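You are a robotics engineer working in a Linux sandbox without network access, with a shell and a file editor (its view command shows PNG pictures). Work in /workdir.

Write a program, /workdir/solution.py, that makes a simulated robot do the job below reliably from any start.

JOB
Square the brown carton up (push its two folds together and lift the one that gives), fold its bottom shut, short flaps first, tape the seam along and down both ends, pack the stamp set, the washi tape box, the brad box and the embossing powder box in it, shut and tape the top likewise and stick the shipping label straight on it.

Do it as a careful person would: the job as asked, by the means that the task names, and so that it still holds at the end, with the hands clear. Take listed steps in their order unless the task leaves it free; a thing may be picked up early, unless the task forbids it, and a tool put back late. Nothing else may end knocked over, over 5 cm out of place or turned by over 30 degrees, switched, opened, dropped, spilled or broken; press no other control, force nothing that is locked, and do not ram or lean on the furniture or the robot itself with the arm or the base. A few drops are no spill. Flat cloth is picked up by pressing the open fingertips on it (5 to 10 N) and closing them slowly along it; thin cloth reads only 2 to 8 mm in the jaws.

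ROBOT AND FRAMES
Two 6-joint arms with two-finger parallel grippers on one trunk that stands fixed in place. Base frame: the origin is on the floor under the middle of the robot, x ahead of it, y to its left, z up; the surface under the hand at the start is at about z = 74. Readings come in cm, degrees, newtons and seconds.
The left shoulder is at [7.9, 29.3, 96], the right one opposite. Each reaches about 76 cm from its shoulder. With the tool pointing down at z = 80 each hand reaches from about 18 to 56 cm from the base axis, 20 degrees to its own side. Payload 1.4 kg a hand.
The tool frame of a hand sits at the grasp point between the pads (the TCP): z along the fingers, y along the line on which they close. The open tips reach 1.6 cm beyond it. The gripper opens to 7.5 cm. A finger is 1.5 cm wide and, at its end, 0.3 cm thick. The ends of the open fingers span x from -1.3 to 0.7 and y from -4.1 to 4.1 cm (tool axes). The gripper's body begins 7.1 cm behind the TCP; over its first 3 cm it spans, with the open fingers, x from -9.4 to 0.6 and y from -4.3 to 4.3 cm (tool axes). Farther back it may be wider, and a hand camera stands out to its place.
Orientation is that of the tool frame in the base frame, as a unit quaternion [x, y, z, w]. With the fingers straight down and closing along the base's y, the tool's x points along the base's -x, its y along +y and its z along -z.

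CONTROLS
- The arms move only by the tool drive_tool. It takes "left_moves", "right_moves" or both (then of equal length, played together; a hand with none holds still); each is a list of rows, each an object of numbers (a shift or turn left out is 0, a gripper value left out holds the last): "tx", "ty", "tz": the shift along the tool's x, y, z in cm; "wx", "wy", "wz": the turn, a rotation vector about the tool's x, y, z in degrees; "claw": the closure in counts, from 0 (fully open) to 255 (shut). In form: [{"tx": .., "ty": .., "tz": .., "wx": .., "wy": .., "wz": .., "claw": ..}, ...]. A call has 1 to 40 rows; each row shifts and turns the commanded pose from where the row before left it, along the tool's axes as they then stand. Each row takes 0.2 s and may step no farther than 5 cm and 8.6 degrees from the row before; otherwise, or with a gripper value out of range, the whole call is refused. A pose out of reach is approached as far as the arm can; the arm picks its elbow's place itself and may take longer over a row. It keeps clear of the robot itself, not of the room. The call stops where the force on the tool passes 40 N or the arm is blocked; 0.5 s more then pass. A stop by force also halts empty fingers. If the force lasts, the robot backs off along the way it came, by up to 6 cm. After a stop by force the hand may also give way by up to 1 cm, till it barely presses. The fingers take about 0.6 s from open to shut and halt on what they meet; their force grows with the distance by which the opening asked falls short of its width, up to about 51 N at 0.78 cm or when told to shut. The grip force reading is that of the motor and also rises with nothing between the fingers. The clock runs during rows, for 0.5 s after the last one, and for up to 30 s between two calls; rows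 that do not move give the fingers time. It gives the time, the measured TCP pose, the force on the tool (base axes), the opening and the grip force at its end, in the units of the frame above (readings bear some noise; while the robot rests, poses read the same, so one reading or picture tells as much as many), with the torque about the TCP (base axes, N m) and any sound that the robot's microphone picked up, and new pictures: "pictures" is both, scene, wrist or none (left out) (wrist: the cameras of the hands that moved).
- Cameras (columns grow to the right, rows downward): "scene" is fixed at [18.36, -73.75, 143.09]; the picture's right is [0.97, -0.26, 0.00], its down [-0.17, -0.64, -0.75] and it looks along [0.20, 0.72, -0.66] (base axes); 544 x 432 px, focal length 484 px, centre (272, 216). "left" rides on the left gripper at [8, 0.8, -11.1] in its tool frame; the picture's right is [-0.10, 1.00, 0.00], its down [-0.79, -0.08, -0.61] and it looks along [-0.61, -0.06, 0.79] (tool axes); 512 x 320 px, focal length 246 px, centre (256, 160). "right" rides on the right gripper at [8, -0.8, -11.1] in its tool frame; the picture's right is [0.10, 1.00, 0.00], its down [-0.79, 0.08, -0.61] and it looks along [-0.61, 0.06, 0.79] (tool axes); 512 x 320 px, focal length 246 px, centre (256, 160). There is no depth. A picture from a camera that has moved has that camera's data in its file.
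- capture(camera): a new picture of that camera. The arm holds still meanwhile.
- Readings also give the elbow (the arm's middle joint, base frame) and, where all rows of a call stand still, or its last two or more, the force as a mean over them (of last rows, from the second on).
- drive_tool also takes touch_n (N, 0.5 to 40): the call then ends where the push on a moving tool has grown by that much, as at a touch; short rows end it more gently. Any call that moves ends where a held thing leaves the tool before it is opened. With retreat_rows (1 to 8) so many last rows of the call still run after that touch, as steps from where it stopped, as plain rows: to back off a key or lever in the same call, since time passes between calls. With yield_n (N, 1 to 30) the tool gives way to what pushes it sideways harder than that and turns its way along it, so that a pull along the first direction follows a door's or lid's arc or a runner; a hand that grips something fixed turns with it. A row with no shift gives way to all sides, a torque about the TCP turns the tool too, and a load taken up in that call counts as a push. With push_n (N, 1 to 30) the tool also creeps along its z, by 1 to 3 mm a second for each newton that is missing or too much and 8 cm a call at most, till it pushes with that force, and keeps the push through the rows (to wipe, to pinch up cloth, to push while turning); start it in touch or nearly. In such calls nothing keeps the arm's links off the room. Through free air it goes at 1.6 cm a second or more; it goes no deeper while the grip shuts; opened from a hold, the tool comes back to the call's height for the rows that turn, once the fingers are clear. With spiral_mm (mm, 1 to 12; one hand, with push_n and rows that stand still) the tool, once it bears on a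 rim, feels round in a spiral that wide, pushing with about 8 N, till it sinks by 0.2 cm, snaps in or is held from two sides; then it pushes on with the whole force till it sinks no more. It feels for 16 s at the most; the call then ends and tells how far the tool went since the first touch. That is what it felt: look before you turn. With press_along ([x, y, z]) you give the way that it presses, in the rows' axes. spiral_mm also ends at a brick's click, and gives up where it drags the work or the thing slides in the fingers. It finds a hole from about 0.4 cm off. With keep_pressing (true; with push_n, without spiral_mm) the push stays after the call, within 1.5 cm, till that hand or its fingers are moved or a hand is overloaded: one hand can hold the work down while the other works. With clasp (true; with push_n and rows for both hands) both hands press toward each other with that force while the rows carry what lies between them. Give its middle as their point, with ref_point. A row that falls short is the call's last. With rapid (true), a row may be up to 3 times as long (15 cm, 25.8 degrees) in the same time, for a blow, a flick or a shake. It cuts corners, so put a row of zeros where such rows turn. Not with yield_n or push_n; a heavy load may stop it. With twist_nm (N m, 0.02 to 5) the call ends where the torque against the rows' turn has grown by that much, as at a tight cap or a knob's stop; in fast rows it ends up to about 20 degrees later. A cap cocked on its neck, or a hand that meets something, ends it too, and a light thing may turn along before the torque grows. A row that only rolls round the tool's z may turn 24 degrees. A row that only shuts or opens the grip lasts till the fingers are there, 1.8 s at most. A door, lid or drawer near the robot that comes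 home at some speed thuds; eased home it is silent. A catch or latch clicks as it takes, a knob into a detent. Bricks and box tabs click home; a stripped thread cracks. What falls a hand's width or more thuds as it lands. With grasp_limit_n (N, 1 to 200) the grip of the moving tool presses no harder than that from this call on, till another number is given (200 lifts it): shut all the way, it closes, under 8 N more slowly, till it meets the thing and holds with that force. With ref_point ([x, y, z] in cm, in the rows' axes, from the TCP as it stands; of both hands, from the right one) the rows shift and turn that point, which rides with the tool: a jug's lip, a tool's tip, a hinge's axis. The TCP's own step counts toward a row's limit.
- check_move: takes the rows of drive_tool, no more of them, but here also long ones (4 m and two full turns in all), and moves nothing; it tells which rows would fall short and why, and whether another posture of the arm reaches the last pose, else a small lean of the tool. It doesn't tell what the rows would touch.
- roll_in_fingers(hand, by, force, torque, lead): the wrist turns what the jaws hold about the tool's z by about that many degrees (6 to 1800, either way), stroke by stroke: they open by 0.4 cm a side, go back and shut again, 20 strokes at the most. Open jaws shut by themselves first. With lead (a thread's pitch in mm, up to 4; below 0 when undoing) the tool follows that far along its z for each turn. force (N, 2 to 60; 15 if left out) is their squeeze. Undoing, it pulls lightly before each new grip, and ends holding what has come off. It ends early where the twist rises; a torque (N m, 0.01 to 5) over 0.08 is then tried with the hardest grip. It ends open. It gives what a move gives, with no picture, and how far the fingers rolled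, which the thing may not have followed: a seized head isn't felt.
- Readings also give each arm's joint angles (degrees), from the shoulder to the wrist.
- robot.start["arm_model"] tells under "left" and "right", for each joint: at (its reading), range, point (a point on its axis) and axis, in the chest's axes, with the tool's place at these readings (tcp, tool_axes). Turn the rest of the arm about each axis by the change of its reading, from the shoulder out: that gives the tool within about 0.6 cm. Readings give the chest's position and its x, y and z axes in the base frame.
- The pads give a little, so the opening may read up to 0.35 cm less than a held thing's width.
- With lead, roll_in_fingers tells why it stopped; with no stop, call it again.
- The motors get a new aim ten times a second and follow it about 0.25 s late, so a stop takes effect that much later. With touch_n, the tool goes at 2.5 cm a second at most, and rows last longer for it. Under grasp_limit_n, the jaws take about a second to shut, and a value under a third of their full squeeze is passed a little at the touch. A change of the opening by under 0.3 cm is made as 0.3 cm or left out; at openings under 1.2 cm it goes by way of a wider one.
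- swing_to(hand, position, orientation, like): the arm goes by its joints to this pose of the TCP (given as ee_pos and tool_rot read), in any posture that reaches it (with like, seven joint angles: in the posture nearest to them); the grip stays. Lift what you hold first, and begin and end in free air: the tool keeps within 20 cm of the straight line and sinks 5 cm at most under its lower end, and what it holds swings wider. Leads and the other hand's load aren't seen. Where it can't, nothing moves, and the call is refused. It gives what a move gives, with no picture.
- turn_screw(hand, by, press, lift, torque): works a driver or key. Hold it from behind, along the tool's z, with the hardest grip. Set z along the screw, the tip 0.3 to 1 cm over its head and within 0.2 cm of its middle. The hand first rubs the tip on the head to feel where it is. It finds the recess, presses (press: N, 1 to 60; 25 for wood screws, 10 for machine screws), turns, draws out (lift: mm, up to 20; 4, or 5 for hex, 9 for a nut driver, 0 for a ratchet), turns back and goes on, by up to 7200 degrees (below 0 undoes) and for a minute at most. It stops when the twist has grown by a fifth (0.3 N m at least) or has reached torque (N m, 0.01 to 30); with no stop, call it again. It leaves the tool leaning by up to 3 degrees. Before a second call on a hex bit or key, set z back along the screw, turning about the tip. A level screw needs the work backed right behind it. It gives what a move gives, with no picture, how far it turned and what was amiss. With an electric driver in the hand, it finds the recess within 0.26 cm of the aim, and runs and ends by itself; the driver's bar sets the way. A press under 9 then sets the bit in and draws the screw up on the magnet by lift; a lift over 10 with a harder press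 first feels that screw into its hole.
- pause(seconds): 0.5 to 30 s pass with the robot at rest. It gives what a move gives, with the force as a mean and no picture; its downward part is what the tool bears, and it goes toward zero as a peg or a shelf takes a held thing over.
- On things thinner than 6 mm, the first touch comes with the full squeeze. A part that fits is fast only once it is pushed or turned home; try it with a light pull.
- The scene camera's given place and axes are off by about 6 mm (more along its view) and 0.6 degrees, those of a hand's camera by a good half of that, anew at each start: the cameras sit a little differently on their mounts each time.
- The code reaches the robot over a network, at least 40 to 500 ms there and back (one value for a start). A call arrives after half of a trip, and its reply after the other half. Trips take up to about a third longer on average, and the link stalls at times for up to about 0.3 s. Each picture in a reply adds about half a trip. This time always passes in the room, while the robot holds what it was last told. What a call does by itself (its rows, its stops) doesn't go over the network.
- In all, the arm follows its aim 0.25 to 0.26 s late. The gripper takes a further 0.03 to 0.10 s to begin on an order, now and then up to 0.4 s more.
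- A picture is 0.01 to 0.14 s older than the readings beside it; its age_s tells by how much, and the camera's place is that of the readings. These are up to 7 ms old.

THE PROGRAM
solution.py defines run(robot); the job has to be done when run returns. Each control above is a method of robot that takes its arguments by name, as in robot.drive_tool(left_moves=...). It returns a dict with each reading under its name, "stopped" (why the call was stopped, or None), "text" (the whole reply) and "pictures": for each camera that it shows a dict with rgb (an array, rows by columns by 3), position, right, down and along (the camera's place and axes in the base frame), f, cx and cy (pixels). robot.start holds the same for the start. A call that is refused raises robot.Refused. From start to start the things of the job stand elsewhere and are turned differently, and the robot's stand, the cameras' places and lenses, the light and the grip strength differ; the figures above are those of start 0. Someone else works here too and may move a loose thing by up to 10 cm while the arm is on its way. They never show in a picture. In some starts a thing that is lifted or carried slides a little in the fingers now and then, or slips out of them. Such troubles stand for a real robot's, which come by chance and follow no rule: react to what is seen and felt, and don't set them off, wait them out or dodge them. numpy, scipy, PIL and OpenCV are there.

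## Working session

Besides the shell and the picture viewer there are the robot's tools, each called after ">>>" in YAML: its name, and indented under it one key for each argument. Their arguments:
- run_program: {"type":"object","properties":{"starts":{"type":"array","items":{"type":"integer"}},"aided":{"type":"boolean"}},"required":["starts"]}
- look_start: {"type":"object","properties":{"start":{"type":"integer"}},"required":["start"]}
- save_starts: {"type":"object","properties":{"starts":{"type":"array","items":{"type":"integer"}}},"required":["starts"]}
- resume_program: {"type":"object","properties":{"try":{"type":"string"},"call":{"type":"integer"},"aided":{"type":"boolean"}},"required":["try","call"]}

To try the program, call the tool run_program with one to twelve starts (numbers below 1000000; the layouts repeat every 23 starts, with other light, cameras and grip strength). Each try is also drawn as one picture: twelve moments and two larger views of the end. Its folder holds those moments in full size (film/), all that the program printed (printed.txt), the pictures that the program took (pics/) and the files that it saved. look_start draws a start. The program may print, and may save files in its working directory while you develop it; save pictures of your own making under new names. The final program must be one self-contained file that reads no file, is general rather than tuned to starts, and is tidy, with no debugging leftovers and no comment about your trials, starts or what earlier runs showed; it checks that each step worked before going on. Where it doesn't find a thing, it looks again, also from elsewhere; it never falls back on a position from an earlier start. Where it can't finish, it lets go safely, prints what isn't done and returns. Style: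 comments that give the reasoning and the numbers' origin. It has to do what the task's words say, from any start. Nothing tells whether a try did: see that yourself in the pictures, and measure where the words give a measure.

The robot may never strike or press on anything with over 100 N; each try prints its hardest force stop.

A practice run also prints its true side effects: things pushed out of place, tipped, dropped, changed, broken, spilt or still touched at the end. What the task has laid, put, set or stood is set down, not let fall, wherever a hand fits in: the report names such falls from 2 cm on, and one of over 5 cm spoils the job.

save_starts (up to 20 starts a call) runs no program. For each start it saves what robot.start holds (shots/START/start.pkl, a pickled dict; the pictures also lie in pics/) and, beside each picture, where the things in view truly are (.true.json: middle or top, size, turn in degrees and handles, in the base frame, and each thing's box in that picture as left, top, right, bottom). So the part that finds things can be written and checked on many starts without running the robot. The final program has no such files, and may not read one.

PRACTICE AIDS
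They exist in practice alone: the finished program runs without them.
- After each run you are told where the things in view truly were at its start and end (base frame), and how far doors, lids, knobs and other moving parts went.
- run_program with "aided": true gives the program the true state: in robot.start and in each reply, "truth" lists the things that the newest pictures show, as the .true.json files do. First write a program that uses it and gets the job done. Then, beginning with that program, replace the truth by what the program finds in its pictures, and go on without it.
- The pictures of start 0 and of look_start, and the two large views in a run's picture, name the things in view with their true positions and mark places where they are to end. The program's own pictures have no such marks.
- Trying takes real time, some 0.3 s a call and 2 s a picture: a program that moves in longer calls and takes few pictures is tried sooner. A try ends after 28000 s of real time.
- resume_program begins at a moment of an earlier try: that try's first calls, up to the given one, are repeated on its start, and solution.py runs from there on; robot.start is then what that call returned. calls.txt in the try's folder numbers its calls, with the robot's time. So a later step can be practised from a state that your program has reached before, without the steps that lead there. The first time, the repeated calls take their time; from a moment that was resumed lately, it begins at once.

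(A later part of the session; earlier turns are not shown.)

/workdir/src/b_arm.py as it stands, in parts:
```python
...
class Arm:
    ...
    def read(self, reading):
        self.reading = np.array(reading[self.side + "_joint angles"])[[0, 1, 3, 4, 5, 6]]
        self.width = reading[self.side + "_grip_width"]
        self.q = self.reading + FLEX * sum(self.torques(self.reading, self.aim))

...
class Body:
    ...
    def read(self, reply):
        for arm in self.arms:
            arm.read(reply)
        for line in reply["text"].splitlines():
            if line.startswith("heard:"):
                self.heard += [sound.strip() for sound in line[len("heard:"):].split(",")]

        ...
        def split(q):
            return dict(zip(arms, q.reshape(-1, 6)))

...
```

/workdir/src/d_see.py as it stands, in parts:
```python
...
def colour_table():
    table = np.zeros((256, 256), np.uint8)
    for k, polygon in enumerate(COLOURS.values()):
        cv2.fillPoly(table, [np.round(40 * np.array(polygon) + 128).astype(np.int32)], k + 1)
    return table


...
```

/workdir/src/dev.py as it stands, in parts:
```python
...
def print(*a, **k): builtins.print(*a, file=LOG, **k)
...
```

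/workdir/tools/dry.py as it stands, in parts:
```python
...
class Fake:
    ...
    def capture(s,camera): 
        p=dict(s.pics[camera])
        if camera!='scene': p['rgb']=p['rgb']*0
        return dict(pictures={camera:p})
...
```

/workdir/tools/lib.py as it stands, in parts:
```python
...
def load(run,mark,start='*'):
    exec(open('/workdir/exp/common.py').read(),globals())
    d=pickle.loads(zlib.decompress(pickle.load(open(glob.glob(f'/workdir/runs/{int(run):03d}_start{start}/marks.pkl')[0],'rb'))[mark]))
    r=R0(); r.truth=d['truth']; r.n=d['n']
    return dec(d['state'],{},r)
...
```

View /workdir/v/a.png

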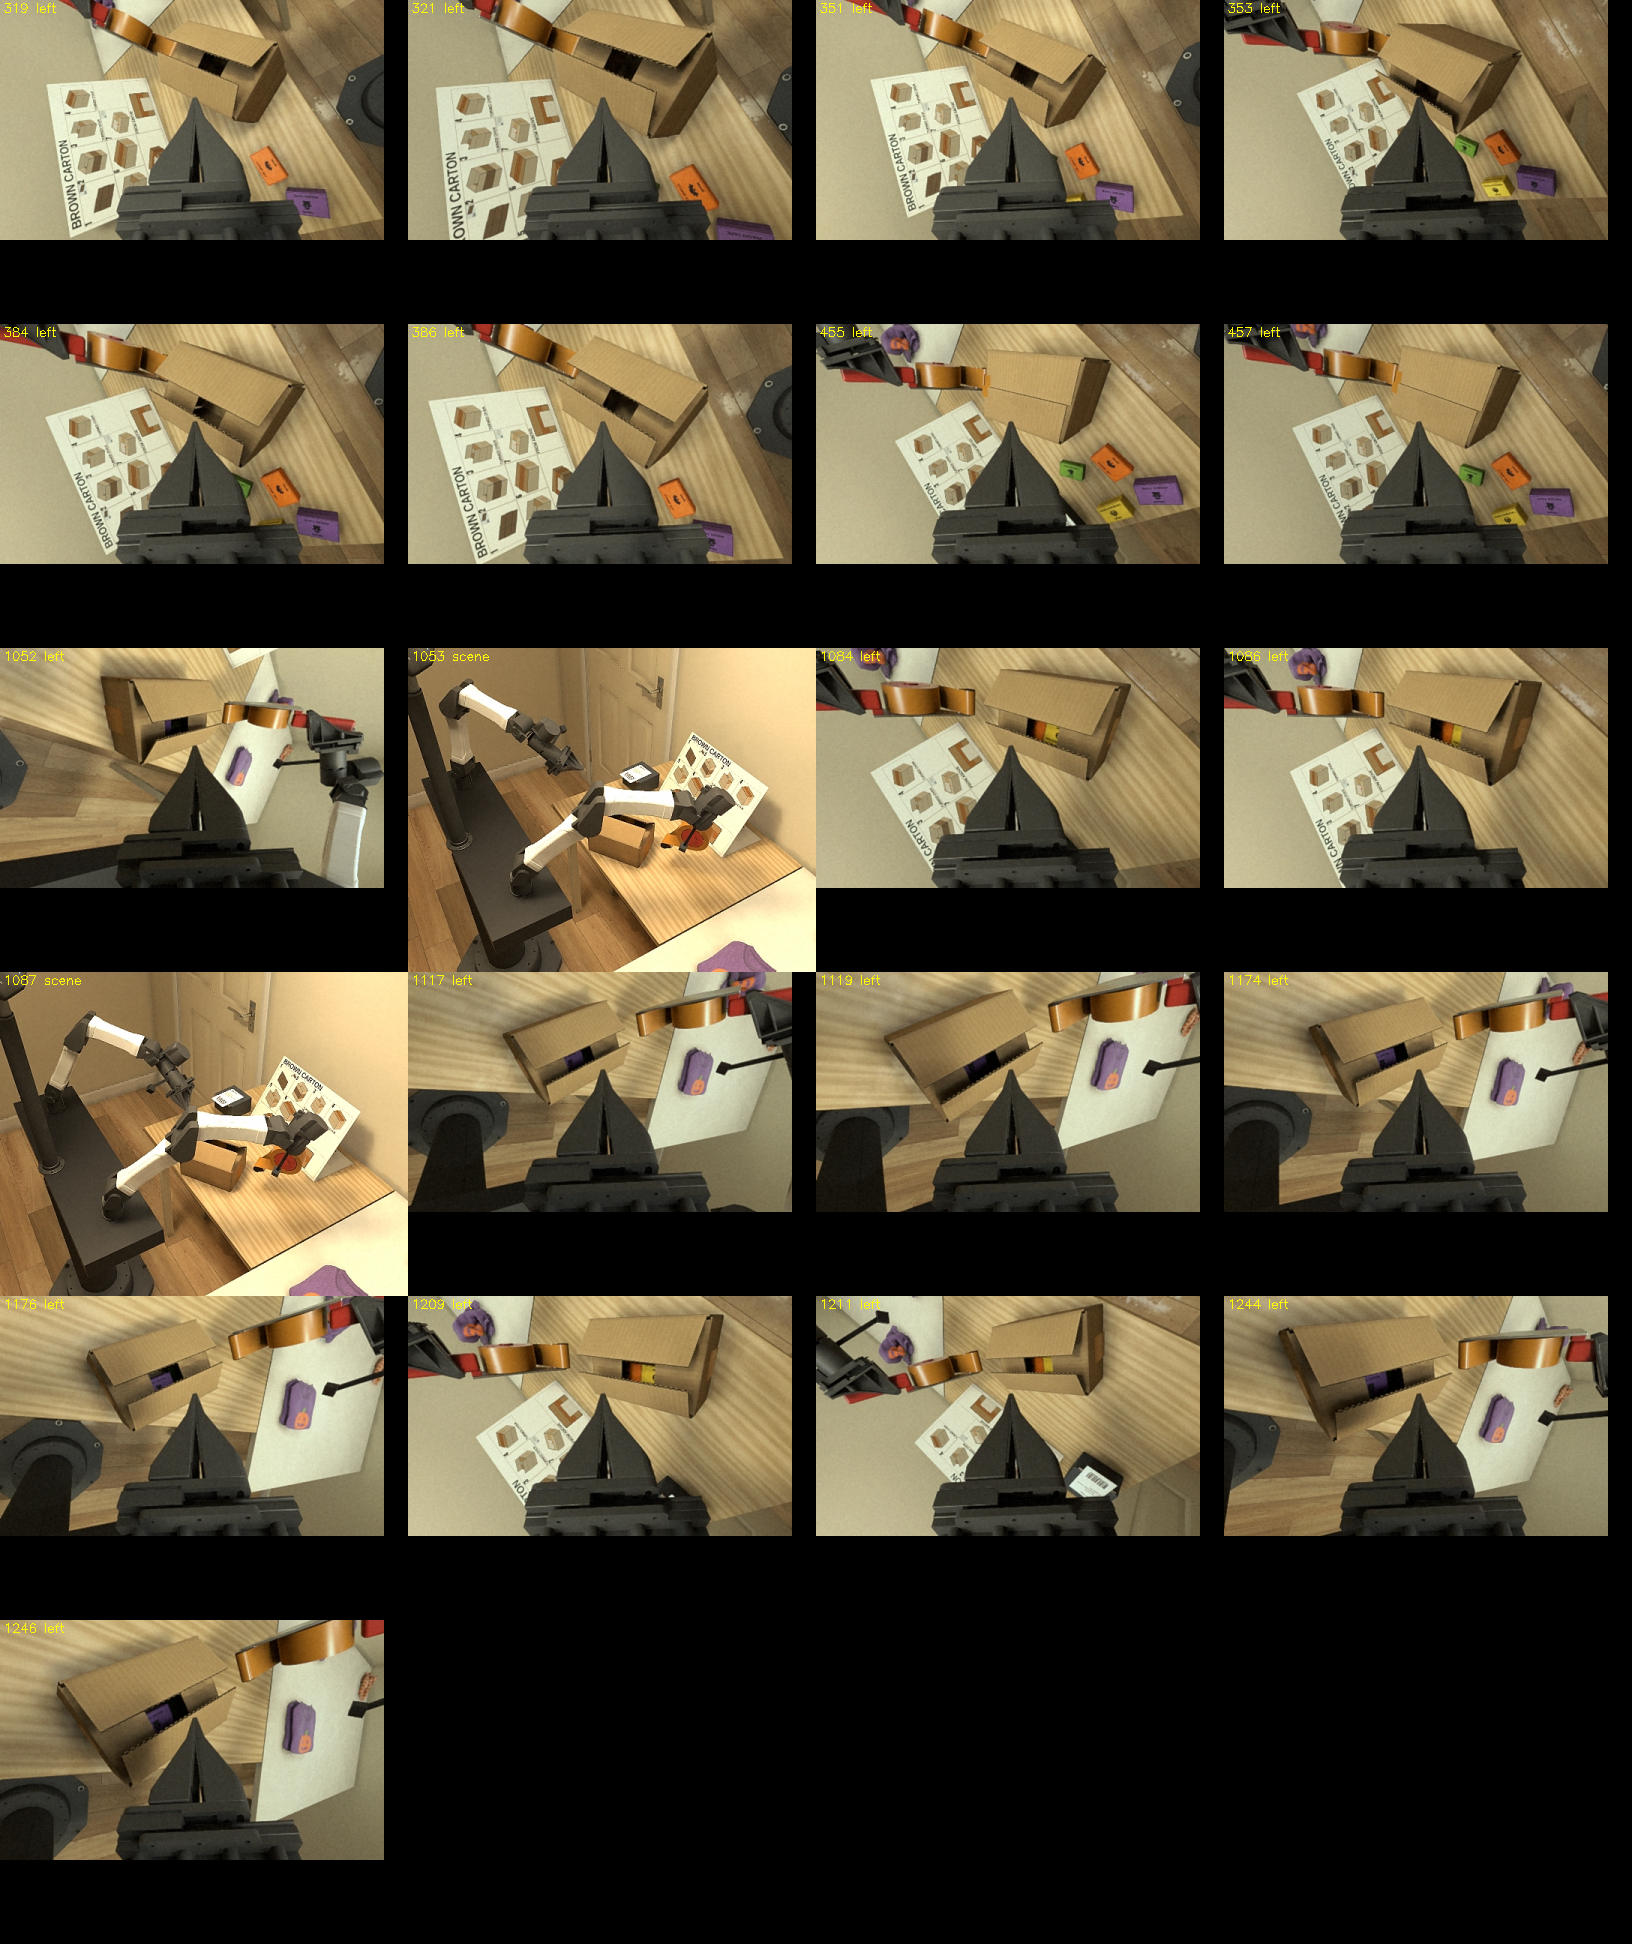

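```bash
cd /workdir && sed -n 1,175p src/d_see.py
```

```text
# -------------------------------------------------------------------- seeing

# Each colour is a polygon of (log red/green, log blue/green), which shadows hardly change.
COLOURS = {
    "stamp set": ((0.56, -0.68), (0.8, -0.72), (1.15, -1.2), (1.3, -3), (0.8, -3), (0.71, -1.4), (0.63, -1)),
    "washi tape box": ((0.15, 0.04), (0.8, -0.03), (0.9, 0.9), (0.15, 0.9)),
    "brad box": ((-0.6, -0.55), (0.04, -0.55), (0, -0.8), (0.12, -1.4), (0.2, -3), (-0.6, -3)),
    "embossing powder box": ((0.06, -0.72), (0.23, -0.72), (0.35, -1), (0.5, -1.5), (0.6, -3), (0.22, -3), (0.14, -1.4)),
    "red": ((0.66, -0.05), (2.5, -0.05), (2.5, -0.9), (1, -0.85), (0.66, -0.5)),
    "tape": ((0.42, -0.85), (0.58, -0.8), (0.7, -1.4), (0.75, -2), (0.55, -2), (0.48, -1.3)),
    "white": ((-0.2, 0.1), (0.12, 0.1), (0.19, -0.3), (-0.2, -0.3)),
}
SPOKES = ring(O, 1)[:, :2]
BEARINGS = 16  # directions in which edges are told apart


@functools.lru_cache(maxsize=None)
def colour_table():
    table = np.zeros((256, 256), np.uint8)
    for k, polygon in enumerate(COLOURS.values()):
        cv2.fillPoly(table, [np.round(40 * np.array(polygon) + 128).astype(np.int32)], k + 1)
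    return table


def find_ridges(rgb):
    """For each bearing, the crests of the brightness and colour steps that run that way (0 to 255)."""
    log = np.log(rgb.astype(np.float32) + 20)
    channels = [log.mean(2), 0.7 * (log[..., 0] - log[..., 2])]
    y, x = np.mgrid[-8:9, -8:9]
    angles, steps, ridges = np.arange(BEARINGS) * 180 / BEARINGS, [], []
    for angle in angles:
        t, n = x * cos(angle) + y * sin(angle), y * cos(angle) - x * sin(angle)
        kernel = n * np.exp(-t * t / 28 - n * n / 1.8)
        steps.append(cv2.magnitude(*(cv2.filter2D(c, -1, kernel / (kernel * n).sum()) for c in channels)))
    strongest = np.max(steps, axis=0)
    for angle, step in zip(angles, steps):
        def beside(image, by):
            return [cv2.warpAffine(image, np.array([[1, 0, -k * sin(angle)], [0, 1, k * cos(angle)]]), step.shape[::-1])
                    for k in (by, -by)]

        # Wood grain has more of the same on both sides; an edge of the card is plain on one side at least.
        grain = np.minimum(*beside(cv2.GaussianBlur(step, (0, 0), 2.2), 7))
        crest = (step >= np.maximum(*beside(step, 1))) & (step > 0.7 * strongest)
        strength = np.maximum(step - 1.6 * grain - 0.002, 0)
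        ridges.append((255 * crest * np.tanh(strength / 0.018)).astype(np.uint8))
    return ridges


class View:
    """One picture, with the way from the calibration to its camera's pose."""

    def __init__(self, picture, owner, arms):
        self.owner, self.rgb, self.f = owner, np.asarray(picture["rgb"]), picture["f"]
        self.middle, self.size = V(picture["cx"], picture["cy"]) - 0.5, V(*self.rgb.shape[1::-1])
        u, _, v = np.linalg.svd(np.column_stack([picture[k] for k in ("right", "down", "along")]))
        self.mount = V(*picture["position"]), u @ v
        self.arms = {arm: (arm.q.copy(), arm.width) for arm in arms}
        if owner in self.arms:
            p, R = forward(owner.sign, owner.reading)
            self.mount = R.T @ (self.mount[0] - p), R.T @ self.mount[1]
        log = np.log(cv2.GaussianBlur(self.rgb.astype(np.float32), (0, 0), 0.7) + 4)
        chroma = np.clip(40 * (log[..., [0, 2]] - log[..., [1]]) + 128.5, 0, 255).astype(np.uint8)
        self.colours = colour_table()[chroma[..., 1], chroma[..., 0]]
        light = log.max(2)
        self.colours[light < np.where(self.colours == len(COLOURS), np.log(130), np.log(22))] = 0
        # In bright light the red channel clips, and an orange face is then redder than it reads.
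        clipped = (self.rgb[..., 0] > 244) & (self.rgb[..., 1] < 200)
        self.unclipped = colour_table()[chroma[..., 1], np.minimum(chroma[..., 0], 247) + 8] * clipped
        self._blobs, self._ridges = {}, {}
        self.update()

    def pose(self, error):
        """The camera's true pose for these errors; their last six are its own turn and shift."""
        p, R = self.mount[0] + error[-3:], turn(error[-6:-3]) @ self.mount[1]
        if self.owner in self.arms:
            o, Q = self.owner.pose(self.arms[self.owner][0], error)
            return o + Q @ p, Q @ R
        return p, R

    def update(self):
        """Take over the present calibration, and mask the picture's rim and the robot."""
        self.eye = self.pose(self.owner.error)
        mask = np.ones(self.rgb.shape[:2], np.uint8)
        mask[2:-2, 2:-2] = 0
        for arm, (q, width) in self.arms.items():
            p, R = arm.pose(q)
            slack = 0.15 if arm is self.owner else 0.9
            for side, pair in itertools.product((1, -1), zip(FINGER, FINGER[1:])):
                self.cover(mask, p + V(*[(x, side * (width / 2 + y), z) for z, back, thick in pair
                                         for x in (0.7 + slack, back - slack) for y in (-slack, thick + slack)]) @ R.T)
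            balls = arm.balls(q, width, cargo=NOTHING)
            balls = balls[(balls[:, 3] > 0) & (self.depth(balls[:, :3]) > balls[:, 3] + 3)]
            for ball, centre in zip(balls, self.project(balls[:, :3])):
                radius = (1.25 * ball[3] + slack) * self.f / self.depth(ball[:3])
                cv2.circle(mask, tuple(centre.astype(int).tolist()), int(radius), 1, -1)
        if self.owner not in self.arms:
            for box in [Box((-4, 0, 84), np.eye(3), (40, 88, 4)), Box((7, -30, 98), np.eye(3), (11, 10, 26))]:
                self.cover(mask, box.corners())
        self.hidden = cv2.dilate(mask, np.ones((5, 5)))

    def cover(self, mask, points):
        if self.depth(points).min() > 1:
            cv2.fillConvexPoly(mask, cv2.convexHull(self.project(points).astype(np.int32)), 1)

    def depth(self, points):
        return (points - self.eye[0]) @ self.eye[1][:, 2]

    def project(self, points, eye=None):
        p, R = eye or self.eye
        d = (points - p) @ R
        return d[..., :2] / np.maximum(d[..., 2:], 1) * self.f + self.middle

    def on_plane(self, pixels, z):
        rays = np.insert((pixels - self.middle) / self.f, 2, 1, axis=-1) @ self.eye[1].T
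        return self.eye[0] + rays * (z - self.eye[0][2]) / np.minimum(rays[..., 2:], -0.05)

    def index(self, pixels):
        u, v = np.moveaxis(np.clip(pixels + 0.5, 0, self.size - 1).astype(int), -1, 0)
        return v, u

    def sees(self, pixels):
        return self.hidden[self.index(pixels)] == 0

    def mask(self, colour):
        k = list(COLOURS).index(colour) + 1
        return (self.colours == k) | (self.unclipped == k)

    def shows(self, colour, points):
        """Which of the points are in view and of that colour."""
        pixels = self.project(points)
        return self.sees(pixels) & self.mask(colour)[self.index(pixels)]

    def blobs(self, colour):
        """The convex outlines of the patches of a colour."""
        if colour not in self._blobs:
            mask = self.mask(colour).astype(np.uint8)
            for operation in (cv2.MORPH_CLOSE, cv2.MORPH_OPEN):
                mask = cv2.morphologyEx(mask, operation, np.ones((3, 3)))
            contours = cv2.findContours(mask, cv2.RETR_EXTERNAL, cv2.CHAIN_APPROX_SIMPLE)[0]
            hulls = [(cv2.convexHull(c)[:, 0].astype(float), cv2.contourArea(c)) for c in contours]
            self._blobs[colour] = [hull for hull, filled in hulls if filled > max(25, 0.5 * area(hull))]
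        return self._blobs[colour]

    def sight(self, colour, points, within):
        """The patch that best matches these points of a thing, no more than so many cm off."""
        if self.depth(points).min() < 4:
            return None
        pixels = self.project(points)
        expected, reach = area(pixels), within * self.f / self.depth(points).mean()
        found = []
        for blob in self.blobs(colour):
            tips = blob[np.argmax(blob @ SPOKES.T, axis=0)]
            valid, ratio = self.sees(tips), area(blob) / expected
            off = ((tips - pixels[np.argmax(pixels @ SPOKES.T, axis=0)]) * SPOKES).sum(1)[valid]
            if valid.sum() >= 8 and (0.55 if valid.all() else 0.25) < ratio < 1.7 and np.abs(off).max() < reach:
                found.append((np.abs(off).mean(), (tips * SPOKES).sum(1), valid))
        return Sight(self, colour, *min(found, key=lambda f: f[0])[1:]) if found else None

    def ridges(self, blur):
        """For each bearing, how near a sharp straight edge is: 1 on it, 0 from `blur` pixels off."""
        if blur in self._ridges:
            return self._ridges[blur]
        maps = []
        for ridge in find_ridges(self.rgb) if blur == 1 else self.ridges(1):
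            for k in range(blur - 1):
                wider = cv2.dilate(ridge, cv2.getStructuringElement((cv2.MORPH_CROSS, cv2.MORPH_RECT)[k % 2], (3, 3)))
                ridge = cv2.max(ridge, cv2.subtract(wider, 255 // blur))
            maps.append(ridge)
        return self._ridges.setdefault(blur, np.array(maps))

    def along(self, maps, pieces):
        """How well each piece lies on an edge, from -0.2 to 0.8; 0 where it is not in view."""
        a, b = np.moveaxis(self.project(pieces), -2, 0)
```

```bash
cd /workdir && cat > /tmp/c1.py <<'E'
import sys,glob,cv2,numpy as np
exec(''.join(open(f).read() for f in sorted(glob.glob('/workdir/src/[a-d]_*.py'))))
ims=[]
for n in (1084,1117,1209,1244,319,384):
    bgr=cv2.imread('/workdir/runs/135_start73/pics/%03d_left.png'%n); rgb=bgr[...,::-1]
    log=np.log(cv2.GaussianBlur(rgb.astype(np.float32),(0,0),.7)+4); ch=log[...,[0,2]]-log[...,[1]]
    c=np.clip(40*ch+128.5,0,255).astype(np.uint8); col=colour_table()[c[...,1],c[...,0]]
    o=bgr.copy(); o[col==6]=(255,0,0); o[col==1]=(0,255,0)
    r=np.clip(ch[...,0]*400,0,255).astype('u1'); b=np.clip(-ch[...,1]*150,0,255).astype('u1')
    ims.append(np.hstack([bgr[:160],o[:160],cv2.applyColorMap(r,cv2.COLORMAP_JET)[:160],cv2.applyColorMap(b,cv2.COLORMAP_JET)[:160]]))
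    if n==1084: print(np.round(ch[55:90:4,178:215:6,0],2)); print(np.round(ch[55:90:4,178:215:6,1],2)); print(ch[50,300],ch[150,400],ch[20,350])
cv2.imwrite('/workdir/v/a.png',np.vstack(ims))
E
python /tmp/c1.py; grep -n '"tape"' src/*.py
```

```text
[[0.42 0.38 0.31 0.37 0.27 0.21 0.19]
 [0.45 0.42 0.41 0.38 0.22 0.43 0.17]
 [0.44 0.43 0.41 0.38 0.23 0.45 0.16]
 [0.43 0.43 0.39 0.39 0.23 0.44 0.14]
 [0.44 0.43 0.42 0.4  0.23 0.45 0.16]
 [0.44 0.42 0.43 0.4  0.24 0.43 0.13]
 [0.45 0.43 0.43 0.39 0.26 0.43 0.15]
 [0.18 0.32 0.38 0.4  0.27 0.44 0.13]
 [0.24 0.26 0.17 0.37 0.24 0.44 0.14]]
[[-1.13 -0.92 -0.56 -0.93 -0.64 -0.52 -0.45]
 [-1.12 -1.1  -1.09 -1.07 -0.36 -1.01 -0.44]
 [-1.04 -1.08 -1.11 -1.11 -0.37 -1.23 -0.41]
 [-1.16 -1.08 -1.02 -1.1  -0.38 -1.18 -0.4 ]
 [-1.13 -1.07 -1.04 -1.09 -0.38 -1.22 -0.41]
 [-1.24 -1.12 -1.09 -1.08 -0.39 -1.14 -0.36]
 [-1.11 -1.05 -1.05 -1.05 -0.41 -1.13 -0.4 ]
 [-0.38 -0.61 -0.83 -1.06 -0.43 -1.16 -0.36]
 [-0.55 -0.59 -0.26 -0.92 -0.39 -1.06 -0.35]]
[ 0.18484545 -0.4583025 ] [ 0.14368963 -0.3920822 ] [ 0.11028194 -0.32557344]
src/d_see.py:12:    "tape": ((0.42, -0.85), (0.58, -0.8), (0.7, -1.4), (0.75, -2), (0.55, -2), (0.48, -1.3)),
src/g_tape.py:161:        scores = sum(view.shows("tape", points).mean(1) @ np.where(inside, 1, -1.5) for view in views) / inside.sum()
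```

View /workdir/v/a.png

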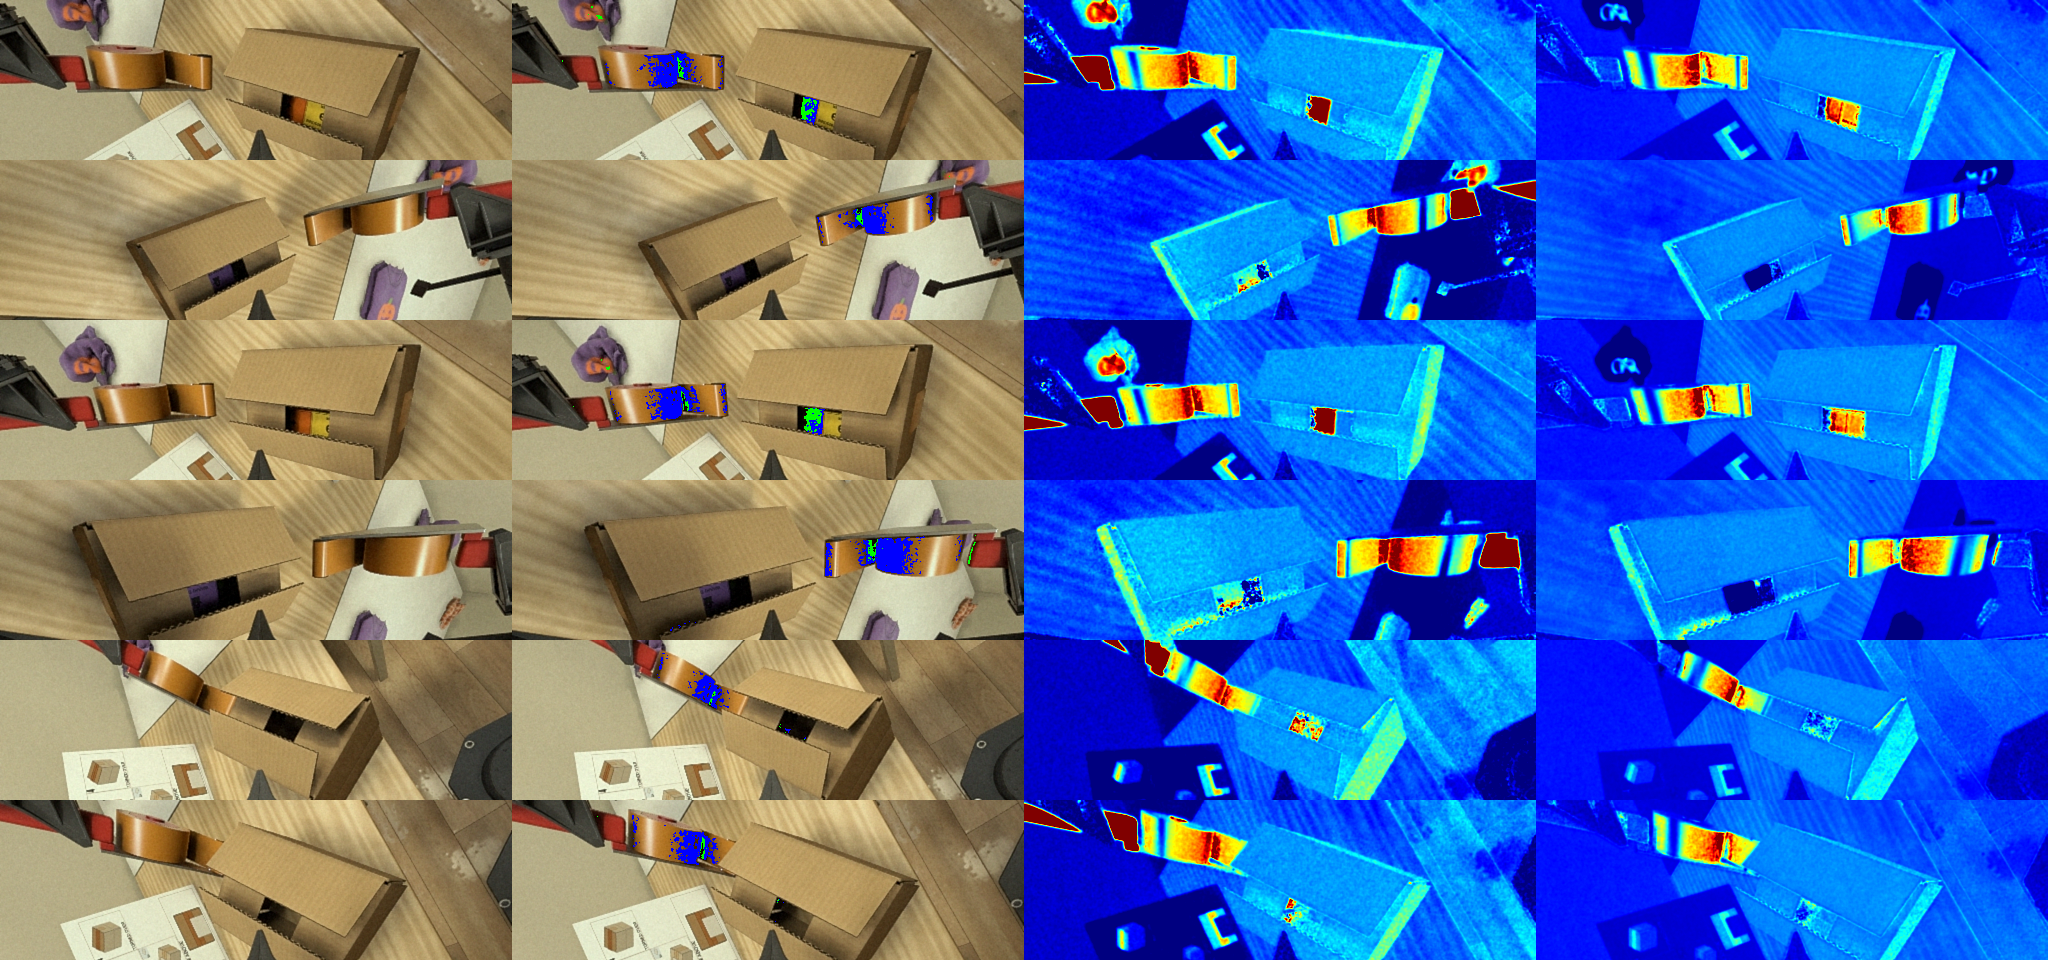

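```bash
cd /workdir && ls shots | sort -n | tr '\n' ' '; ls shots/$(ls shots | head -1)/*; head -c 700 shots/$(ls shots | head -1)/pics/*left.true.json; ls runs | tail -80 | tr '\n' ' '; sed -n 175,302p src/d_see.py | grep -n "def "
```

```text
0 1 2 3 4 5 6 7 8 9 10 11 12 13 14 15 16 17 18 19 20 21 22 shots/0/start.pkl

shots/0/pics:
000_left.json
000_left.png
000_left.true.json
000_right.json
000_right.png
000_right.true.json
000_scene.json
000_scene.png
000_scene.true.json
{"time_s": 0.0, "things": [{"name": "brown carton", "centre": [32.0, -8.2, 74.2], "size": [20.0, 9.6, 0.4], "yaw": -81.0, "tilt": 0, "foot_top_z": [74.0, 74.3], "box": [108, 0, 136, 54]}, {"name": "stamp set", "centre": [30.0, 6.8, 75.5], "size": [7.8, 4.8, 3.0], "yaw": 0.0, "tilt": 0, "foot_top_z": [74.0, 77.0], "box": [122, 0, 185, 48]}, {"name": "brown carton inside", "top": [27.8, -8.9, 81.3], "size": [18.8, 12.8], "yaw": -81.0}, {"name": "washi tape box", "centre": [29.7, 13.8, 75.9], "size": [7.2, 4.6, 3.8], "yaw": -170.0, "tilt": 0, "foot_top_z": [74.0, 77.8], "box": [189, 0, 245, 43]}, {"name": "brad box", "centre": [50.7, 0.7, 75.2], "size": [6.4, 4.2, 2.4], "yaw": -5.0, "tilt": 0, 121_start21 121_start22 121_start23 121_start26 121_start27 121_start29 121_start31 121_start32 121_start35 121_start36 121_start38 122_start22 123_start22 124_start22 125_start31 126_start31 127_start22 128_start26 129_start24 129_start25 129_start28 129_start30 129_start33 129_start34 129_start37 129_start39 129_start41 129_start42 129_start44 129_start45 130_start40 130_start43 130_start46 130_start47 130_start48 130_start49 130_start50 130_start51 130_start52 130_start53 130_start54 130_start55 131_start43 131_start49 131_start52 131_start53 131_start55 131_start56 131_start57 131_start58 131_start59 131_start60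 131_start61 131_start62 132_start55 133_start55 134_start25 134_start28 134_start31 134_start39 134_start42 134_start44 134_start46 134_start51 134_start52 134_start54 134_start55 134_start56 135_start63 135_start64 135_start65 135_start66 135_start67 135_start68 135_start69 135_start70 135_start71 135_start72 135_start73 135_start74 9:def area(pixels):
16:    def __init__(self, view, colour, reach, valid):
19:    def misfit(self, points, eye=None):
25:def sights_of(thing, views, within, pose=None):
31:def fit_pose(sights, pose, x, spread):
33:    def misfits(y):
40:def agreement(sights, p, R):
45:def locate(thing, views, plausible):
67:def match_edges(views, pieces, pivot, reach, swing):
97:def carton_pieces(carton, views, panels=range(12)):
102:def match_carton(carton, views, reach, swing):
110:def match_shear(fit, views):
121:def flap_angle(carton, views, k):
```

```bash
cd /workdir && cat > /tmp/c2.py <<'E'
import sys,glob,cv2,numpy as np,pickle
np.set_printoptions(precision=2,suppress=True,linewidth=200)
names=['stamp set','washi tape box','brad box','embossing powder box','shipping label']
P=np.array([(x,y,74.) for x in range(34,58,2) for y in range(-56,20,2)])
out={}
seen=set()
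for d in sorted(glob.glob('runs/1[23][0-9]_start*/log.pkl')):
    st=int(d.split('start')[1].split('/')[0])
    if st in seen: continue
    L=pickle.load(open(d,'rb'))
    if len(L)<25 or L[0]['n']!=0 or L[1]['n']>5: continue
    seen.add(st)
    acc={}
    for e in L[:34]:
        for cam,p in e['pictures'].items():
            rgb=cv2.imdecode(p['rgb'],1)
            log=np.log(cv2.GaussianBlur(rgb.astype(np.float32),(0,0),.7)+4); ch=log[...,[0,2]]-log[...,[1]]
            D=(P-p['position'])@np.array([p['right'],p['down'],p['along']]).T
            uv=(D[:,:2]/np.maximum(D[:,2:],1)*p['f']+[p['cx'],p['cy']]).astype(int)
            ok=(uv>0).all(1)&(uv[:,0]<rgb.shape[1])&(uv[:,1]<rgb.shape[0]); uv=uv[ok]
            c=ch[uv[:,1],uv[:,0]]; l=rgb[uv[:,1],uv[:,0]].max(1)
            acc.setdefault((cam,'table'),[]).append(np.c_[c,l][(l>70)&(l<245)])
            if len(e['pictures'])==1:
              for t in e['truth'] or []:
                if t['name'] in names and 'box' in t:
                    a,b,c_,d_=t['box']
                    if a>0 and b>0 and c_<rgb.shape[1]-1 and d_<rgb.shape[0]-1:
                        w,h=c_-a,d_-b; s=np.s_[int(b+.3*h):int(b+.7*h)+1,int(a+.3*w):int(a+.7*w)+1]
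                        x=np.c_[ch[s].reshape(-1,2),rgb[s].max(2).ravel()]; x=x[x[:,2]>=np.quantile(x[:,2],.6)]
                        if np.median(x[:,2])>70: acc.setdefault((cam,t['name']),[]).append(np.median(x,0)[None])
    for (cam,n),v in acc.items():
        v=np.vstack(v)
        if len(v): out.setdefault((st,cam),{})[n]=np.median(v,0)
pickle.dump(out,open('/tmp/cast.pkl','wb'))
for cams in (('left','right'),('scene',)):
  print(cams)
  T=np.array([v['table'] for k,v in out.items() if k[1] in cams]); print('table',len(T),np.quantile(T,[0,.1,.5,.9,1],axis=0).T)
  for n in names:
    K=[k for k,v in out.items() if k[1] in cams and n in v]
    B=np.array([out[k][n] for k in K]); T=np.array([out[k]['table'] for k in K])
    q=lambda x:np.quantile(x,[.03,.5,.97],axis=0).T.ravel()
    print(n[:6],len(K),'raw',q(B[:,:2]),'minus table',q(B[:,:2]-T[:,:2]),'corr',[round(np.corrcoef(B[:,i],T[:,i])[0,1],2) for i in (0,1)])
E
time python /tmp/c2.py
```

```text
('left', 'right')
table 78 [[  0.21   0.25   0.28   0.31   0.35]
 [ -0.53  -0.51  -0.48  -0.44  -0.39]
 [139.   153.7  173.   188.6  209.  ]]Traceback (most recent call last):
  File "/tmp/c2.py", line 42, in <module>
    print(n[:6],len(K),'raw',q(B[:,:2]),'minus table',q(B[:,:2]-T[:,:2]),'corr',[round(np.corrcoef(B[:,i],T[:,i])[0,1],2) for i in (0,1)])
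                               ~^^^^^^
IndexError: too many indices for array: array is 1-dimensional, but 2 were indexed

real	0m16.064s
user	0m8.227s
sys	0m1.884s
```

```bash
cd /workdir && python - <<'E'
import pickle
L=pickle.load(open('runs/131_start55/log.pkl','rb'))
print([ (e['n'],e['tag'],list(e['pictures']), e['truth'] and len(e['truth'])) for e in L[:6]])
print(L[3]['truth'][:2])
E
```

```text
[(0, 'start', ['scene', 'right', 'left'], 16), (2, 'scene', ['scene'], 16), (5, 'left', ['left'], 16), (7, 'left', ['left'], 16), (9, 'left', ['left'], 16), (11, 'left', ['left'], 16)]
[{'name': 'brown carton', 'centre': [52.9, -17.0, 74.2], 'size': [20.0, 9.6, 0.4], 'yaw': -89.0, 'tilt': 0, 'foot_top_z': [74.0, 74.3]}, {'name': 'stamp set', 'centre': [37.0, -3.0, 75.5], 'size': [7.8, 4.8, 3.0], 'yaw': 129.0, 'tilt': 0, 'foot_top_z': [74.0, 77.0]}]
```

```bash
cd /workdir && cat > /tmp/c2.py <<'E'
import sys,glob,cv2,numpy as np,pickle
exec(''.join(open(f).read() for f in sorted(glob.glob('/workdir/src/[a-d]_*.py'))))
np.set_printoptions(precision=2,suppress=True,linewidth=200)
names={'stamp set':0,'washi tape box':1,'brad box':2,'embossing powder box':3,'red tape gun':4,'shipping label':6}
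wide={n:cv2.dilate((colour_table()==k+1).astype('u1'),np.ones((7,7)) if k<6 else np.ones((3,3))) for n,k in names.items()}
P=np.array([(x,y,74.) for x in range(34,58,2) for y in range(-56,20,2)])
out={}
seen=set()
for d in sorted(glob.glob('runs/1[23][0-9]_start*/log.pkl')):
    st=int(d.split('start')[1].split('/')[0])
    if st in seen: continue
    L=pickle.load(open(d,'rb'))
    if len(L)<25 or L[0]['n']!=0 or L[1]['n']>5 or not L[0]['truth']: continue
    seen.add(st)
    acc={}
    for e in L[:30]:
        for cam,p in e['pictures'].items():
            rgb=cv2.imdecode(p['rgb'],1)
            log=np.log(cv2.GaussianBlur(rgb.astype(np.float32),(0,0),.7)+4); ch=log[...,[0,2]]-log[...,[1]]
            ci=np.clip(40*ch+128.5,0,255).astype('u1')
            def proj(P):
                D=(P-p['position'])@np.array([p['right'],p['down'],p['along']]).T
                uv=(D[:,:2]/np.maximum(D[:,2:],1)*p['f']+[p['cx'],p['cy']]).astype(int)
                return uv[(uv>0).all(1)&(uv[:,0]<rgb.shape[1])&(uv[:,1]<rgb.shape[0])]
            uv=proj(P); c=ch[uv[:,1],uv[:,0]]; l=rgb[uv[:,1],uv[:,0]].max(1)
            acc.setdefault((cam,'table'),[]).append(np.c_[c,l][(l>70)&(l<245)])
            for t in e['truth'] or []:
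                if t['name'] in names:
                    for u,v in proj(np.array([t['centre']])):
                        s=np.s_[max(v-45,0):v+45,max(u-45,0):u+45]
                        m=cv2.erode(wide[t['name']][ci[s][...,1],ci[s][...,0]]*(rgb[s].max(2)>(150 if 'label' in t['name'] else 70)).astype('u1'),np.ones((3,3)))>0
                        if m.sum()>80:
                            x=np.c_[ch[s][m],rgb[s].max(2)[m]]; x=x[x[:,2]>=np.quantile(x[:,2],.4)]
                            acc.setdefault((cam,t['name']),[]).append(np.median(x,0)[None])
    for (cam,n),v in acc.items():
        v=np.vstack(v)
        if len(v): out.setdefault((st,cam),{})[n]=np.median(v,0)
pickle.dump(out,open('/tmp/cast.pkl','wb'))
for cams in (('left','right'),('scene',)):
  print(cams)
  T=np.array([v['table'] for k,v in out.items() if k[1] in cams]); print('table',len(T),np.quantile(T,[0,.1,.5,.9,1],axis=0).T.ravel())
  for n in names:
    K=[k for k,v in out.items() if k[1] in cams and n in v]
    B=np.array([out[k][n] for k in K]); T=np.array([out[k]['table'] for k in K])
    q=lambda x:np.quantile(x,[.03,.5,.97],axis=0).T.ravel()
    print(n[:6],len(K),'raw',q(B[:,:2]),'minus table',q(B[:,:2]-T[:,:2]),'corr',[round(np.corrcoef(B[:,i],T[:,i])[0,1],2) for i in (0,1)])
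# final-form runs: table chroma
import json
for d in sorted(glob.glob('runs/13[05]_start*')):
    r=[]
    for cam in ('left','right','scene'):
        A=[]
        for f in sorted(glob.glob(d+'/pics/0[0-6]*_%s.png'%cam)):
            rgb=cv2.imread(f)[...,::-1]; p=json.load(open(f[:-3]+'json'))
            log=np.log(cv2.GaussianBlur(rgb.astype(np.float32),(0,0),.7)+4); ch=log[...,[0,2]]-log[...,[1]]
            uv=proj(P); c=ch[uv[:,1],uv[:,0]]; l=rgb[uv[:,1],uv[:,0]].max(1); A.append(c[(l>70)&(l<245)])
        r+=[np.median(A[0],0) if len(A[0]) else None,np.median(np.vstack(A),0)]
    print(d[-2:],*r)
E
time python /tmp/c2.py 2>&1 | grep -v Warn
```

```text
('left', 'right')
table 78 [  0.21   0.24   0.28   0.31   0.35  -0.53  -0.51  -0.48  -0.44  -0.39 138.   154.7  173.   189.   209.  ]
stamp  78 raw [ 0.6   0.72  0.78 -1.27 -1.1  -0.79] minus table [ 0.33  0.45  0.5  -0.78 -0.61 -0.34] corr [np.float64(0.47), np.float64(0.4)]
washi  78 raw [0.38 0.43 0.48 0.27 0.33 0.4 ] minus table [0.12 0.15 0.18 0.76 0.8  0.83] corr [np.float64(0.78), np.float64(0.81)]
brad b 78 raw [-0.21 -0.18 -0.13 -1.06 -0.99 -0.9 ] minus table [-0.49 -0.46 -0.43 -0.56 -0.51 -0.47] corr [np.float64(0.76), np.float64(0.87)]
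emboss 78 raw [ 0.14  0.23  0.29 -1.21 -1.11 -0.83] minus table [-0.14 -0.05 -0.01 -0.73 -0.64 -0.37] corr [np.float64(0.51), np.float64(0.45)]
red ta 53 raw [ 0.96  1.08  1.14 -0.47 -0.31 -0.23] minus table [0.68 0.79 0.85 0.01 0.16 0.21] corr [np.float64(0.38), np.float64(0.52)]
shippi 78 raw [ 0.    0.06  0.13 -0.21 -0.16 -0.08] minus table [-0.29 -0.22 -0.18  0.28  0.31  0.37] corr [np.float64(0.47), np.float64(0.76)]
('scene',)
table 39 [  0.23   0.26   0.3    0.32   0.39  -0.55  -0.53  -0.48  -0.44  -0.4  138.   156.2  176.   193.4  201.  ]
stamp  39 raw [ 0.59  0.73  0.77 -1.3  -1.13 -0.81] minus table [ 0.33  0.44  0.49 -0.78 -0.67 -0.36] corr [np.float64(0.52), np.float64(0.5)]
washi  39 raw [0.4  0.44 0.5  0.28 0.32 0.37] minus table [0.11 0.15 0.18 0.77 0.81 0.84] corr [np.float64(0.74), np.float64(0.79)]
brad b 39 raw [-0.21 -0.17 -0.13 -1.07 -0.99 -0.89] minus table [-0.49 -0.46 -0.42 -0.55 -0.5  -0.45] corr [np.float64(0.77), np.float64(0.83)]
emboss 39 raw [ 0.15  0.25  0.28 -1.22 -1.09 -0.85] minus table [-0.12 -0.05  0.   -0.72 -0.62 -0.39] corr [np.float64(0.55), np.float64(0.49)]
red ta 34 raw [ 0.92  1.09  1.16 -0.38 -0.29 -0.21] minus table [0.66 0.8  0.84 0.14 0.18 0.26] corr [np.float64(0.45), np.float64(0.75)]
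shippi 39 raw [-0.01  0.07  0.11 -0.22 -0.16 -0.07] minus table [-0.3  -0.22 -0.18  0.28  0.32  0.38] corr [np.float64(0.44), np.float64(0.78)]
40 [ 0.22 -0.46] [ 0.23 -0.48] [ 0.25 -0.48] [ 0.24 -0.47] [ 0.27 -0.47] [ 0.27 -0.47]
43 [ 0.29 -0.47] [ 0.28 -0.47] [ 0.3  -0.49] [ 0.29 -0.48] [ 0.31 -0.5 ] [ 0.3  -0.51]
46 [ 0.3  -0.46] [ 0.31 -0.47] [ 0.26 -0.41] [ 0.26 -0.42] [ 0.31 -0.44] [ 0.31 -0.44]
47 [ 0.26 -0.46] [ 0.29 -0.48] [ 0.32 -0.5 ] [ 0.28 -0.47] [ 0.38 -0.53] [ 0.38 -0.53]
48 [ 0.26 -0.48] [ 0.26 -0.47] [ 0.24 -0.48] [ 0.23 -0.46] [ 0.23 -0.45] [ 0.23 -0.46]
49 [ 0.28 -0.46] [ 0.28 -0.46] [ 0.28 -0.46] [ 0.26 -0.45] [ 0.28 -0.45] [ 0.28 -0.45]
50 [ 0.29 -0.5 ] [ 0.3  -0.49] [ 0.29 -0.49] [ 0.28 -0.5 ] [ 0.35 -0.55] [ 0.35 -0.56]
51 [ 0.25 -0.43] [ 0.24 -0.39] [ 0.29 -0.42] [ 0.28 -0.41] [ 0.26 -0.4 ] [ 0.26 -0.4 ]
52 [ 0.28 -0.49] [ 0.27 -0.49] [ 0.26 -0.45] [ 0.24 -0.45] [ 0.26 -0.44] [ 0.25 -0.46]
53 [ 0.24 -0.45] [ 0.25 -0.46] [ 0.31 -0.5 ] [ 0.29 -0.49] [ 0.28 -0.47] [ 0.29 -0.47]
54 [ 0.3  -0.45] [ 0.3  -0.43] [ 0.3  -0.49] [ 0.29 -0.49] [ 0.34 -0.51] [ 0.34 -0.52]
55 [ 0.24 -0.44] [ 0.24 -0.45] [ 0.22 -0.46] [ 0.21 -0.44] [ 0.26 -0.47] [ 0.26 -0.47]
63 [ 0.3  -0.46] [ 0.31 -0.49] [ 0.3  -0.47] [ 0.3  -0.47] [ 0.26 -0.44] [ 0.25 -0.45]
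64 [ 0.25 -0.47] [ 0.26 -0.48] [ 0.28 -0.48] [ 0.27 -0.47] [ 0.25 -0.47] [ 0.25 -0.47]
65 [ 0.24 -0.47] [ 0.27 -0.49] [ 0.27 -0.46] [ 0.26 -0.46] [ 0.28 -0.45] [ 0.28 -0.46]
66 [ 0.3  -0.49] [ 0.28 -0.5 ] [ 0.29 -0.49] [ 0.29 -0.5 ] [ 0.27 -0.49] [ 0.26 -0.5 ]
67 [ 0.31 -0.47] [ 0.29 -0.47] [ 0.28 -0.45] [ 0.28 -0.46] [ 0.31 -0.47] [ 0.31 -0.48]
68 [ 0.26 -0.48] [ 0.27 -0.49] [ 0.29 -0.48] [ 0.28 -0.49] [ 0.28 -0.47] [ 0.28 -0.48]
69 [ 0.29 -0.47] [ 0.28 -0.47] [ 0.26 -0.47] [ 0.26 -0.47] [ 0.29 -0.47] [ 0.29 -0.48]
70 [ 0.24 -0.47] [ 0.27 -0.49] [ 0.22 -0.47] [ 0.21 -0.45] [ 0.26 -0.49] [ 0.26 -0.49]
71 [ 0.23 -0.47] [ 0.24 -0.47] [ 0.25 -0.42] [ 0.24 -0.4 ] [ 0.28 -0.5 ] [ 0.28 -0.51]
72 [ 0.26 -0.45] [ 0.25 -0.44] [ 0.28 -0.45] [ 0.25 -0.44] [ 0.27 -0.43] [ 0.27 -0.43]
73 [ 0.16 -0.41] [ 0.17 -0.42] [ 0.28 -0.51] [ 0.27 -0.51] [ 0.28 -0.52] [ 0.28 -0.52]
74 [ 0.3  -0.53] [ 0.29 -0.47] [ 0.31 -0.49] [ 0.3  -0.49] [ 0.3  -0.47] [ 0.29 -0.48]
real	0m18.341s
user	0m16.079s
sys	0m0.902s
```

```bash
cd /workdir && sed -n 557,590p runs/135_start68/calls.txt | tr '\n' ';'; cat > solution.py <<'E'
def run(robot):
    s=robot.start
    print({k:v for k,v in s.items() if k.startswith('right') or k=='stopped'})
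    for c in ('scene','right','left'):
        r=robot.capture(camera=c)
    print([(t['name'],t.get('centre'),t.get('yaw'),t.get('tilt')) for t in r['truth'] if 'carton' not in t['name'] or 'left top' in t['name']])
E
```

```text
557 1180.2 s capture;558 1182.0 s drive_tool;559 1183.0 s drive_tool;560 1184.0 s drive_tool;561 1185.0 s drive_tool;562 1186.4 s drive_tool;563 1187.6 s drive_tool;564 1188.6 s drive_tool;565 1189.6 s drive_tool;566 1190.5 s drive_tool;567 1191.9 s drive_tool;568 1193.1 s drive_tool;569 1194.1 s drive_tool;570 1195.1 s drive_tool;571 1196.1 s drive_tool;572 1197.5 s drive_tool;573 1198.6 s drive_tool;574 1199.7 s drive_tool;575 1200.7 s drive_tool;576 1201.7 s drive_tool;577 1205.4 s drive_tool;578 1207.0 s drive_tool;579 1208.4 s drive_tool;580 1209.6 s drive_tool;581 1218.9 s drive_tool;582 1221.0 s drive_tool;583 1222.2 s drive_tool;584 1225.2 s drive_tool;585 1225.5 s capture;586 1230.4 s drive_tool;587 1230.8 s capture;588 1231.2 s capture;589 1239.2 s drive_tool;590 1241.4 s drive_tool;
```

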